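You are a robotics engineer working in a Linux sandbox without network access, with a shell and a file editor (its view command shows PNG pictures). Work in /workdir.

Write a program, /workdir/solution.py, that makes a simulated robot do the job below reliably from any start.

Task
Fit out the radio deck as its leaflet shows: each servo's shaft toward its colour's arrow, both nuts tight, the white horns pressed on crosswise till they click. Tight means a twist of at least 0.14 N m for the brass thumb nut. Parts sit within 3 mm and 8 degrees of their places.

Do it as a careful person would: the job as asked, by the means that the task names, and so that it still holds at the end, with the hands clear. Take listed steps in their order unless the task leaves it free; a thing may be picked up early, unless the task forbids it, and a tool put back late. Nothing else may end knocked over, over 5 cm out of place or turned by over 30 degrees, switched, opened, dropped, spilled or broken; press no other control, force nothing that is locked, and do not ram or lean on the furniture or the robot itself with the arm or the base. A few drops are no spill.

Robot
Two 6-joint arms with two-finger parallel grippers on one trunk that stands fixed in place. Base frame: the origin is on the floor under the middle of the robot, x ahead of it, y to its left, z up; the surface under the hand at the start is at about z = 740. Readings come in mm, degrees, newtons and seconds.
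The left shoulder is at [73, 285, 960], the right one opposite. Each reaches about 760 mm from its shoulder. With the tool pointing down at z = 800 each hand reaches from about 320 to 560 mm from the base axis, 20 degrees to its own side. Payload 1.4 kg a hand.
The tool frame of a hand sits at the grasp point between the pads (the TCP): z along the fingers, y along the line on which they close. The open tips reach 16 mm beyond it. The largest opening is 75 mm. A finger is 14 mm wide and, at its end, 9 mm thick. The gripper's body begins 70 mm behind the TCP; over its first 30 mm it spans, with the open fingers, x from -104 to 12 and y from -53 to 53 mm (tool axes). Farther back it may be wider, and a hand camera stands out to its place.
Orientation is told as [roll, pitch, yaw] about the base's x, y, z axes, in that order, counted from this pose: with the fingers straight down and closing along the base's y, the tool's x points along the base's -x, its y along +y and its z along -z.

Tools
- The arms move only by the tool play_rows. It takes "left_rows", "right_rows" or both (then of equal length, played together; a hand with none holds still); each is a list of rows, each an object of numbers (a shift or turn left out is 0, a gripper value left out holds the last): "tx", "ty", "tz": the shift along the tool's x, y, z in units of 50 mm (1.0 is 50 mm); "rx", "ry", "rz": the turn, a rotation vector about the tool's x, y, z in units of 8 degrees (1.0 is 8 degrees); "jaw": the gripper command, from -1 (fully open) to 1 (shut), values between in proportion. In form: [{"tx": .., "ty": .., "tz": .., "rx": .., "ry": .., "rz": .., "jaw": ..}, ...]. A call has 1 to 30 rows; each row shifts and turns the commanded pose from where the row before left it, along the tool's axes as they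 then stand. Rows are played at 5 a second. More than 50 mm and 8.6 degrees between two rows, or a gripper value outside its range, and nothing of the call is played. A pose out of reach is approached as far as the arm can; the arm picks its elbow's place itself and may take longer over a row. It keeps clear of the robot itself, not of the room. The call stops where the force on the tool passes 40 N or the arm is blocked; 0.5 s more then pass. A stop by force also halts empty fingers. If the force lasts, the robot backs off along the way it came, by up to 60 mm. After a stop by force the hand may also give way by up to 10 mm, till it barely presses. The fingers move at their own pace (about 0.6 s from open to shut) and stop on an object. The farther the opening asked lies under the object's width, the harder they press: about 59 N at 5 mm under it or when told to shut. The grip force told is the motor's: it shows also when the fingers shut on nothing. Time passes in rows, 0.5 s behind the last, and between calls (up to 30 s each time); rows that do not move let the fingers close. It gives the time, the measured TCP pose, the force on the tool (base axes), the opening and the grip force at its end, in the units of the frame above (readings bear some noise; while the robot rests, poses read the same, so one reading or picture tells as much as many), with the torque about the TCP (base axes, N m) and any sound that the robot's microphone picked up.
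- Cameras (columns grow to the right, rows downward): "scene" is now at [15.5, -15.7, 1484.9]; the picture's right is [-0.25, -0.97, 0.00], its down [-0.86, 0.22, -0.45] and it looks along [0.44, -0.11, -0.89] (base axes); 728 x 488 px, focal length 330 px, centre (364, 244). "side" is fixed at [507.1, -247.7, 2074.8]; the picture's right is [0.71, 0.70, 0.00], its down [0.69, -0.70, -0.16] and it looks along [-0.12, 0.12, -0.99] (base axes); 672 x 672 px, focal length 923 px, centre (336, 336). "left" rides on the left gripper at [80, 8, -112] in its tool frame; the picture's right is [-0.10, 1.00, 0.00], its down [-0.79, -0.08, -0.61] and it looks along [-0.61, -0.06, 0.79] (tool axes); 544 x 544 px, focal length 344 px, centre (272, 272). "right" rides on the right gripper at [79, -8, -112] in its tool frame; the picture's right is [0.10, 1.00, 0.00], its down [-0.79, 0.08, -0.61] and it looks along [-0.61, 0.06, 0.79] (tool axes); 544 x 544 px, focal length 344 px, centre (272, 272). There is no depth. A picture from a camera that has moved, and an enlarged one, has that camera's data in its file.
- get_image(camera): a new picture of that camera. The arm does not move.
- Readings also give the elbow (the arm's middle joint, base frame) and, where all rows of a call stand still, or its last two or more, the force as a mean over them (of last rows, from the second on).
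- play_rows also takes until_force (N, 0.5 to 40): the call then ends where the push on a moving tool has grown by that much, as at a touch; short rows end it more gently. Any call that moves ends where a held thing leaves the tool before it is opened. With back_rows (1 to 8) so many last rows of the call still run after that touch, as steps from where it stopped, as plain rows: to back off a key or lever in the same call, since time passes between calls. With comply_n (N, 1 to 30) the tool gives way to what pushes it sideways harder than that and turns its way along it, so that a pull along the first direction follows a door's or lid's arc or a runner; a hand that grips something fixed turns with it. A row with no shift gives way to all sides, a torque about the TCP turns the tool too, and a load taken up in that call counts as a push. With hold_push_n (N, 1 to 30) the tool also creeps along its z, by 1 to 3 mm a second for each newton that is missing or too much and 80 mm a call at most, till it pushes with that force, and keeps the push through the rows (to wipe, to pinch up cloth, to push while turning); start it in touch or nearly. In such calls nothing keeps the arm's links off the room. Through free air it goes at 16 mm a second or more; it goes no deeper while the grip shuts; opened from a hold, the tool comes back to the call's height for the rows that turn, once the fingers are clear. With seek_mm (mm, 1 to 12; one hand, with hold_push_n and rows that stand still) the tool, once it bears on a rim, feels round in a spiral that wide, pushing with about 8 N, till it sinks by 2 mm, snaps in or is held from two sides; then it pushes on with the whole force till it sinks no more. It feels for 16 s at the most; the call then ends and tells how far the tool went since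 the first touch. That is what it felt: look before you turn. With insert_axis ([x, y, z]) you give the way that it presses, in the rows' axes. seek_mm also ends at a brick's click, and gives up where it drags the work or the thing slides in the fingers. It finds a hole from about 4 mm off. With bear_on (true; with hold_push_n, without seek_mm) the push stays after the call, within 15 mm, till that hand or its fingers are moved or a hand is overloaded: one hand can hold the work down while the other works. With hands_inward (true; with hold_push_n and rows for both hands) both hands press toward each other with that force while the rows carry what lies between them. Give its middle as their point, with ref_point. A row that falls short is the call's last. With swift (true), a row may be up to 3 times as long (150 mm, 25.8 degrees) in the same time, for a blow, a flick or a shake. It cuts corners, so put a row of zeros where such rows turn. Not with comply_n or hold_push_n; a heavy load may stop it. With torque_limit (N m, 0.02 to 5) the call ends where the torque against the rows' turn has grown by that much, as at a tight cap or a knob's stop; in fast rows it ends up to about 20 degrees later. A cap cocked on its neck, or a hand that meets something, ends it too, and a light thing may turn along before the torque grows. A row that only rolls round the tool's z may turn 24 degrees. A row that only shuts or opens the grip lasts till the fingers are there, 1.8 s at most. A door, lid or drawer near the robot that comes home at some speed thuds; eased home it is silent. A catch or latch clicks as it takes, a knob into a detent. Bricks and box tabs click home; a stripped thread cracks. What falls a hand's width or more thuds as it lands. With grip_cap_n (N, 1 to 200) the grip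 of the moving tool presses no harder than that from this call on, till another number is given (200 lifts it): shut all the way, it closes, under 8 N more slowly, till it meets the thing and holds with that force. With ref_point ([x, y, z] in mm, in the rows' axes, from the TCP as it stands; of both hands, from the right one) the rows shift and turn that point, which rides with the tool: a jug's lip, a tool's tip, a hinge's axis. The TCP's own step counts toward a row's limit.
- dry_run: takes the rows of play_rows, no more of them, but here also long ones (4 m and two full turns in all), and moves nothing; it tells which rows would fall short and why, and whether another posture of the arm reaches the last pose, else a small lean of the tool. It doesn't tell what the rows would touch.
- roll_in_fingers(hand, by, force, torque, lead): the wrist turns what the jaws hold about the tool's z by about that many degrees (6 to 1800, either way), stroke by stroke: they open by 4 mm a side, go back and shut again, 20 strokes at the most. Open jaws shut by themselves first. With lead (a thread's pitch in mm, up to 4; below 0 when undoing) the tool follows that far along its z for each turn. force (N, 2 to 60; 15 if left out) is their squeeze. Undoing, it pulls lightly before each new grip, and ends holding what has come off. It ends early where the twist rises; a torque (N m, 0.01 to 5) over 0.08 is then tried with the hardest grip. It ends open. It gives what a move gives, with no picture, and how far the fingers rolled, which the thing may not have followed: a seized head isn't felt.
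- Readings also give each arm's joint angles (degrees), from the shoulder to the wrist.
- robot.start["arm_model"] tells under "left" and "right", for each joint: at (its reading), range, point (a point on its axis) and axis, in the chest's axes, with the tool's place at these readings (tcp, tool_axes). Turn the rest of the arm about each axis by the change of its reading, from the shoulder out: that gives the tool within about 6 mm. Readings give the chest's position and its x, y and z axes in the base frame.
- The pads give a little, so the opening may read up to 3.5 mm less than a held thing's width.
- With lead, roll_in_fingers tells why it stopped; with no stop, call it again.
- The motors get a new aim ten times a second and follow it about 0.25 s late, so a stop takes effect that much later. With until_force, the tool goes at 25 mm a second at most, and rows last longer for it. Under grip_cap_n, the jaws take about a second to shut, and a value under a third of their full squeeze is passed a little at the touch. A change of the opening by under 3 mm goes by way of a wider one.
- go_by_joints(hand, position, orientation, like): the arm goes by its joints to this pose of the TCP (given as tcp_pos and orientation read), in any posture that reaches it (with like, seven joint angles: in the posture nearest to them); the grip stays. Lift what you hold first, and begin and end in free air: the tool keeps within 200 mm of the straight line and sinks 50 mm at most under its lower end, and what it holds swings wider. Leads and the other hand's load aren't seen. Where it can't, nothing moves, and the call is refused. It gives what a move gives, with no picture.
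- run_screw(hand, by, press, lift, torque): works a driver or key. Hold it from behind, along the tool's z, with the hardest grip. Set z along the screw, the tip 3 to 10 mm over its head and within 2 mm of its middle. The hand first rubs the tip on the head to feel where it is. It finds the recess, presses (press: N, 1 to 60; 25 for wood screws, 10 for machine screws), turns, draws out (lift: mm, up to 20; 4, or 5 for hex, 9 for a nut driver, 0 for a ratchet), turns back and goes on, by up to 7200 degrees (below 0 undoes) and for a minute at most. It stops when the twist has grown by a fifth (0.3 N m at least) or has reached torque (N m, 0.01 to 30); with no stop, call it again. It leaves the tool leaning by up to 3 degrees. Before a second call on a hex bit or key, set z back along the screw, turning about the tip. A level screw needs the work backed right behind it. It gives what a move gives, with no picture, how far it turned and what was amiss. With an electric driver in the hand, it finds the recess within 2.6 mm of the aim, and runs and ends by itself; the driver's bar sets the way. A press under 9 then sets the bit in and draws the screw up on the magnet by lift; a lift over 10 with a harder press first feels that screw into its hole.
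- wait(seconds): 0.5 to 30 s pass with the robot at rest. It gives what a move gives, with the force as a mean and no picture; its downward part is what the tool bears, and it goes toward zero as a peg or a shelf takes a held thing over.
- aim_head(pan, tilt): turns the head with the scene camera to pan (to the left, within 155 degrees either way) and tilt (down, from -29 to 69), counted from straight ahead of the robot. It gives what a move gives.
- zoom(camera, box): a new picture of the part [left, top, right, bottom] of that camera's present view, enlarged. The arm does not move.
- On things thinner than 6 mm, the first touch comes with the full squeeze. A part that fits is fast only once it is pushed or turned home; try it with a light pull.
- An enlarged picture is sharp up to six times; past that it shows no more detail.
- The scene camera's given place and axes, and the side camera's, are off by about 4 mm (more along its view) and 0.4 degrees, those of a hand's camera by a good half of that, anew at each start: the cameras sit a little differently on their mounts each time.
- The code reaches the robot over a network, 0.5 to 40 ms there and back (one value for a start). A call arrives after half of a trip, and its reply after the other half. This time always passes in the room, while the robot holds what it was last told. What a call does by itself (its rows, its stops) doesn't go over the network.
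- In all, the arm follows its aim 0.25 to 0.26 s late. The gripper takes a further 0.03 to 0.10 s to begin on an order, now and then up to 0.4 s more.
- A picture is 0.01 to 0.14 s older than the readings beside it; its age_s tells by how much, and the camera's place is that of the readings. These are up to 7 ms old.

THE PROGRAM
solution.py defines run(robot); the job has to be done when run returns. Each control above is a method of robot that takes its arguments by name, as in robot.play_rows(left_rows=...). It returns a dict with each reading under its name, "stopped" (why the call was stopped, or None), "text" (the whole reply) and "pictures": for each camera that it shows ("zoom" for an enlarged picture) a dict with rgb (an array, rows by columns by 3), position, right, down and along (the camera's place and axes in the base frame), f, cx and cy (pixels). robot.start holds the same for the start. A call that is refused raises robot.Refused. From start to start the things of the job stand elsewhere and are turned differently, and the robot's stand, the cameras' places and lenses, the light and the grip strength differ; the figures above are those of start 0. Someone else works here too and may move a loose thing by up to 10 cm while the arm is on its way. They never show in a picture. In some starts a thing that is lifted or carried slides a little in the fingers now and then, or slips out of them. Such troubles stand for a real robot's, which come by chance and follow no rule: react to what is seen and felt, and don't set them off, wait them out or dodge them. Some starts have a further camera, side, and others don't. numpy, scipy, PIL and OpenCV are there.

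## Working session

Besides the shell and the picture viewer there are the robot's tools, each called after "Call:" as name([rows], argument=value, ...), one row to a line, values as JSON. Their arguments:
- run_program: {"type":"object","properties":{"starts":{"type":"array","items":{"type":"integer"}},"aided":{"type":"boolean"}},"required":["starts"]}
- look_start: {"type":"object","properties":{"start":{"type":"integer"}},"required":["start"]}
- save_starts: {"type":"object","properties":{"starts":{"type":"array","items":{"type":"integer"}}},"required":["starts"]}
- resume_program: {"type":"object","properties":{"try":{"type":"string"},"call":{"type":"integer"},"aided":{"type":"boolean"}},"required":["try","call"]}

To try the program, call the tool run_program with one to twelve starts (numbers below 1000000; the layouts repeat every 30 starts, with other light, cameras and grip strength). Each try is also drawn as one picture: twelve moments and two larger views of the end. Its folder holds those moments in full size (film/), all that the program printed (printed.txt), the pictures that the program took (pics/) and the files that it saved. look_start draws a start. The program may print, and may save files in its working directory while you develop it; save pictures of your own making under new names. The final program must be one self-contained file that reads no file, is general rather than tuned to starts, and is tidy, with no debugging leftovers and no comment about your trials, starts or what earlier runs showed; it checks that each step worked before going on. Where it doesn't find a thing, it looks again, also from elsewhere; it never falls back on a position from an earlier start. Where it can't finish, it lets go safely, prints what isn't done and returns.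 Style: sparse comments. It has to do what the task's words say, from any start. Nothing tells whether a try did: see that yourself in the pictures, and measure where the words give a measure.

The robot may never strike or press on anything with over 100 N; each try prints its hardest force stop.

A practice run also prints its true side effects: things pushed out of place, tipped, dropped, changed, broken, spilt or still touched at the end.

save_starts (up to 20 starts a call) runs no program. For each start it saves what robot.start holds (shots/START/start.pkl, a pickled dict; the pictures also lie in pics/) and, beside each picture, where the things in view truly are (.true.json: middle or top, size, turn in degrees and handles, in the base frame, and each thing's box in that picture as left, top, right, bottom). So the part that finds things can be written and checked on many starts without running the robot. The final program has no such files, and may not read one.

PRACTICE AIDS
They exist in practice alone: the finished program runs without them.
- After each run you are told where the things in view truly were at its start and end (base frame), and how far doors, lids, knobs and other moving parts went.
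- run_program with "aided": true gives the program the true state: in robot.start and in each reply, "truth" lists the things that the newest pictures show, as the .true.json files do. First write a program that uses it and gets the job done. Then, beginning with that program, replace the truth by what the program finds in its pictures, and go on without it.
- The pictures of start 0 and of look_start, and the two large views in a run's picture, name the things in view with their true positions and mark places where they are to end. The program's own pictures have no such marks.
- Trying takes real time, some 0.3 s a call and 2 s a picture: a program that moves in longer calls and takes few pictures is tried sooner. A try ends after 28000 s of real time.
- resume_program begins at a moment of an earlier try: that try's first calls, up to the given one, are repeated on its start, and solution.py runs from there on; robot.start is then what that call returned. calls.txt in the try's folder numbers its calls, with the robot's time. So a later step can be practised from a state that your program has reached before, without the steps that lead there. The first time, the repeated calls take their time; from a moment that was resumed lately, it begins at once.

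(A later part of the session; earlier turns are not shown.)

View /workdir/m251.png

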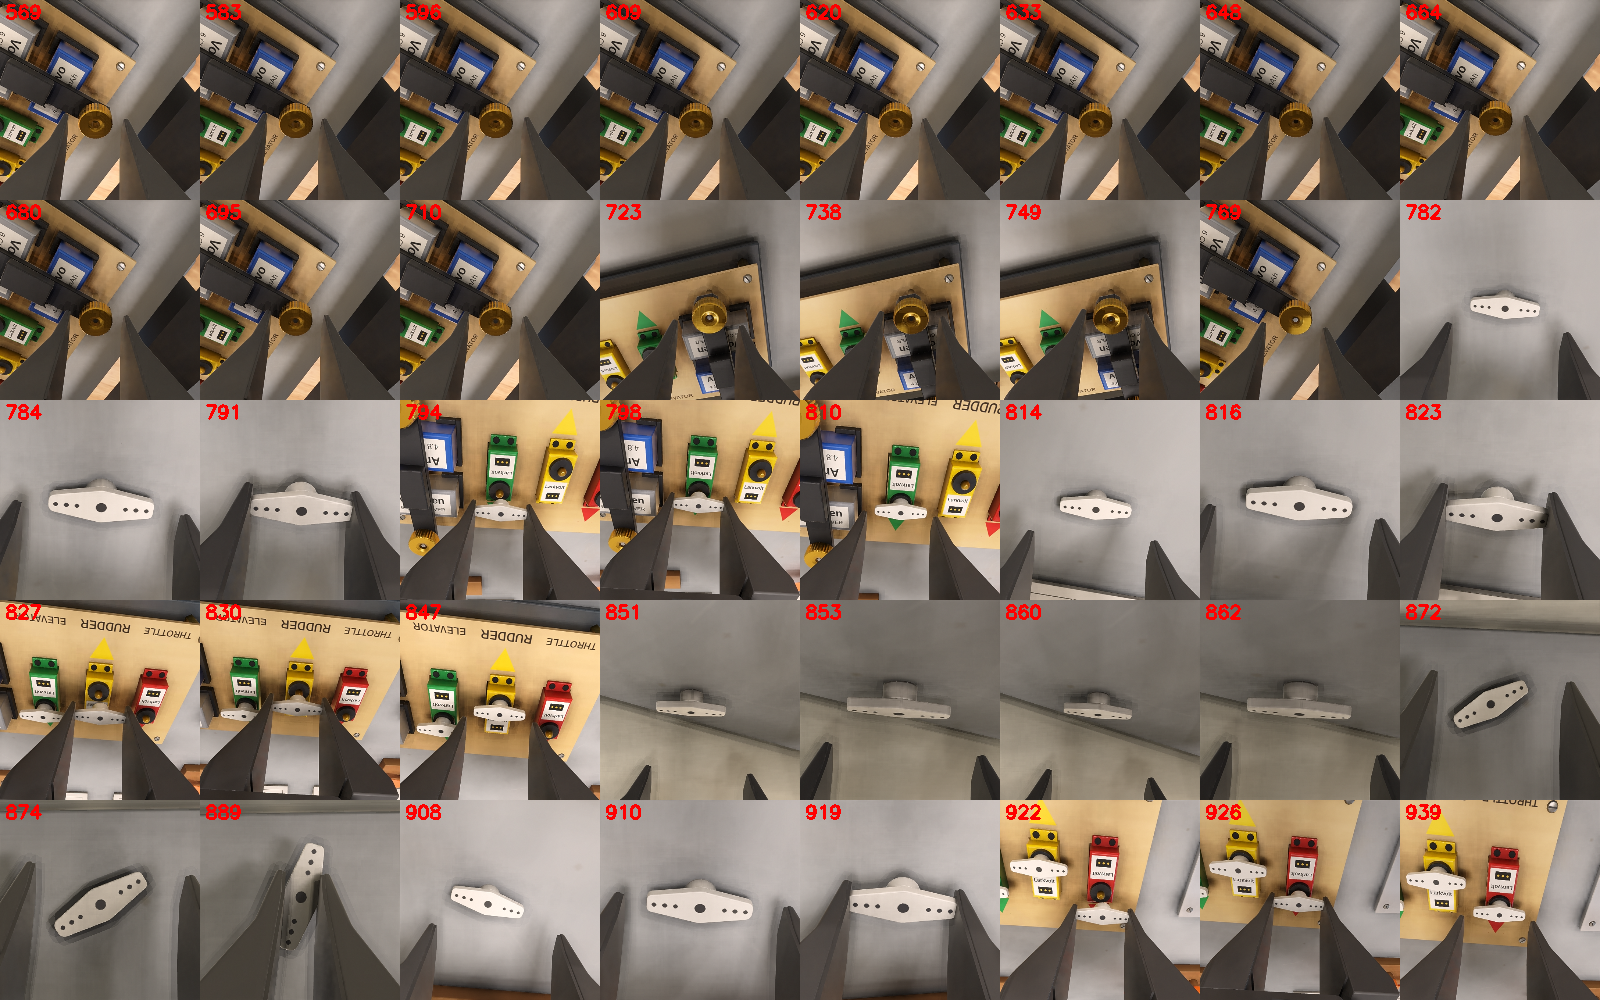

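View /workdir/m224.png

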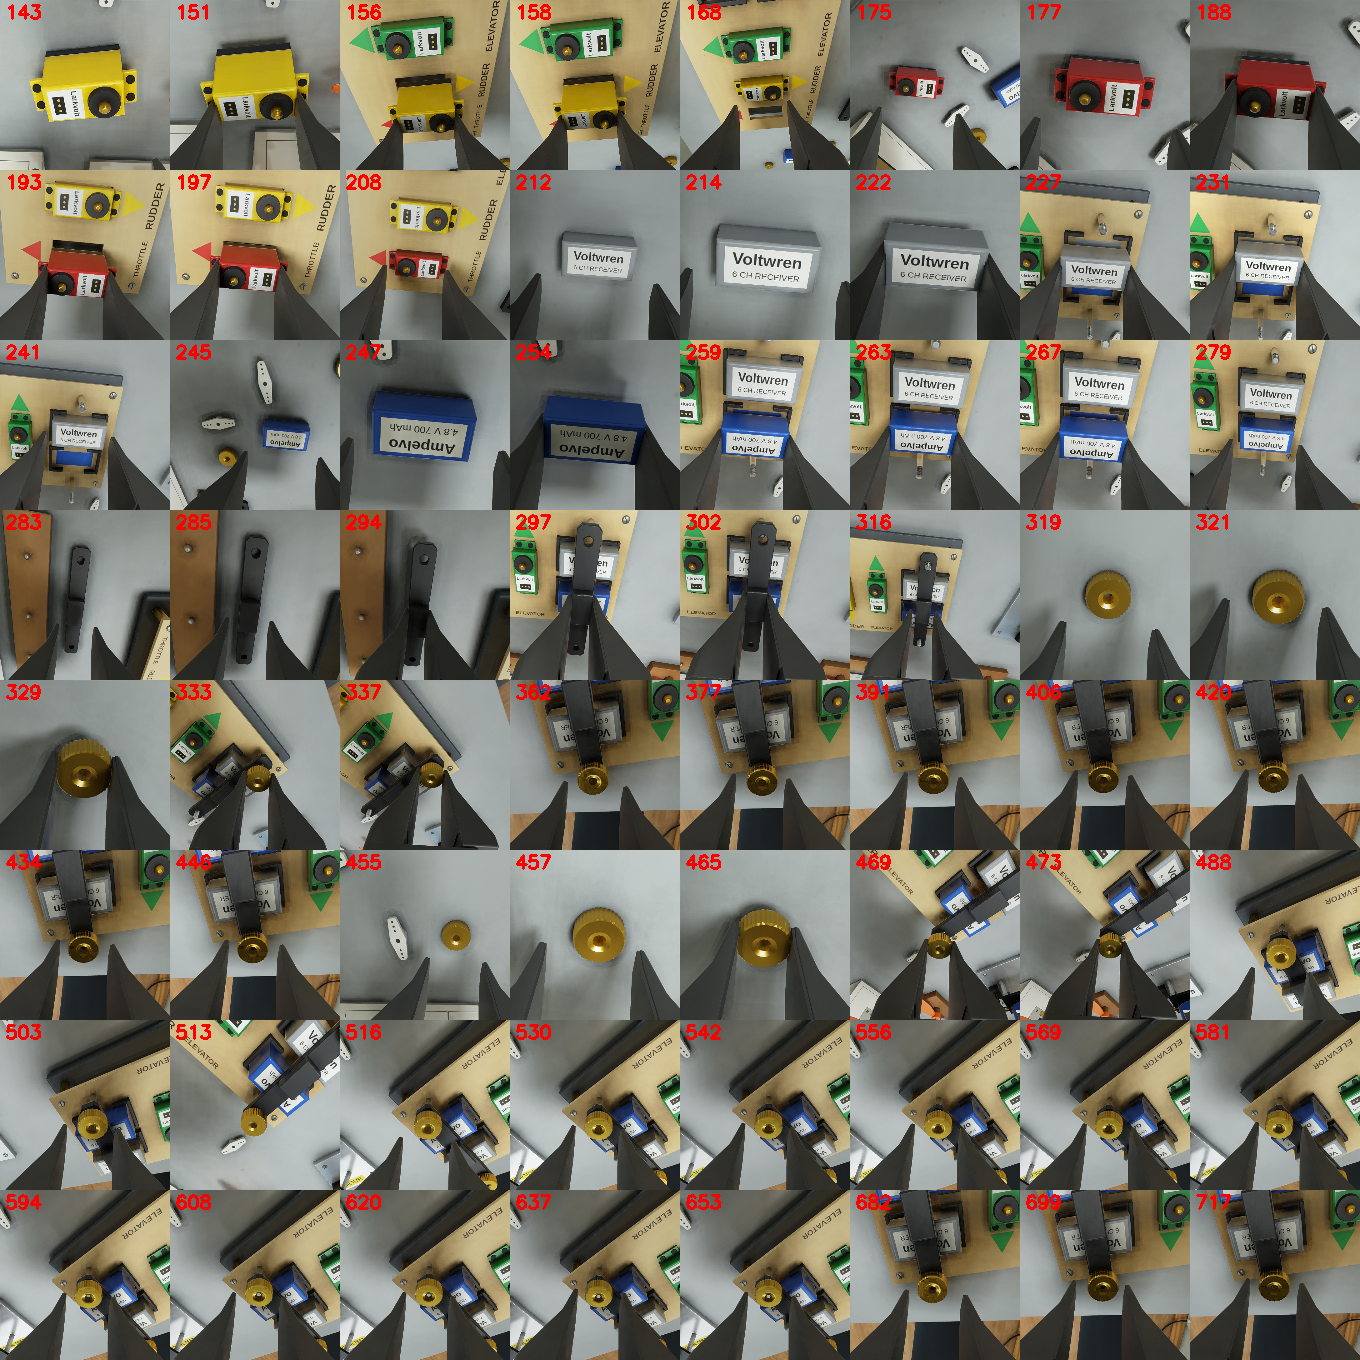

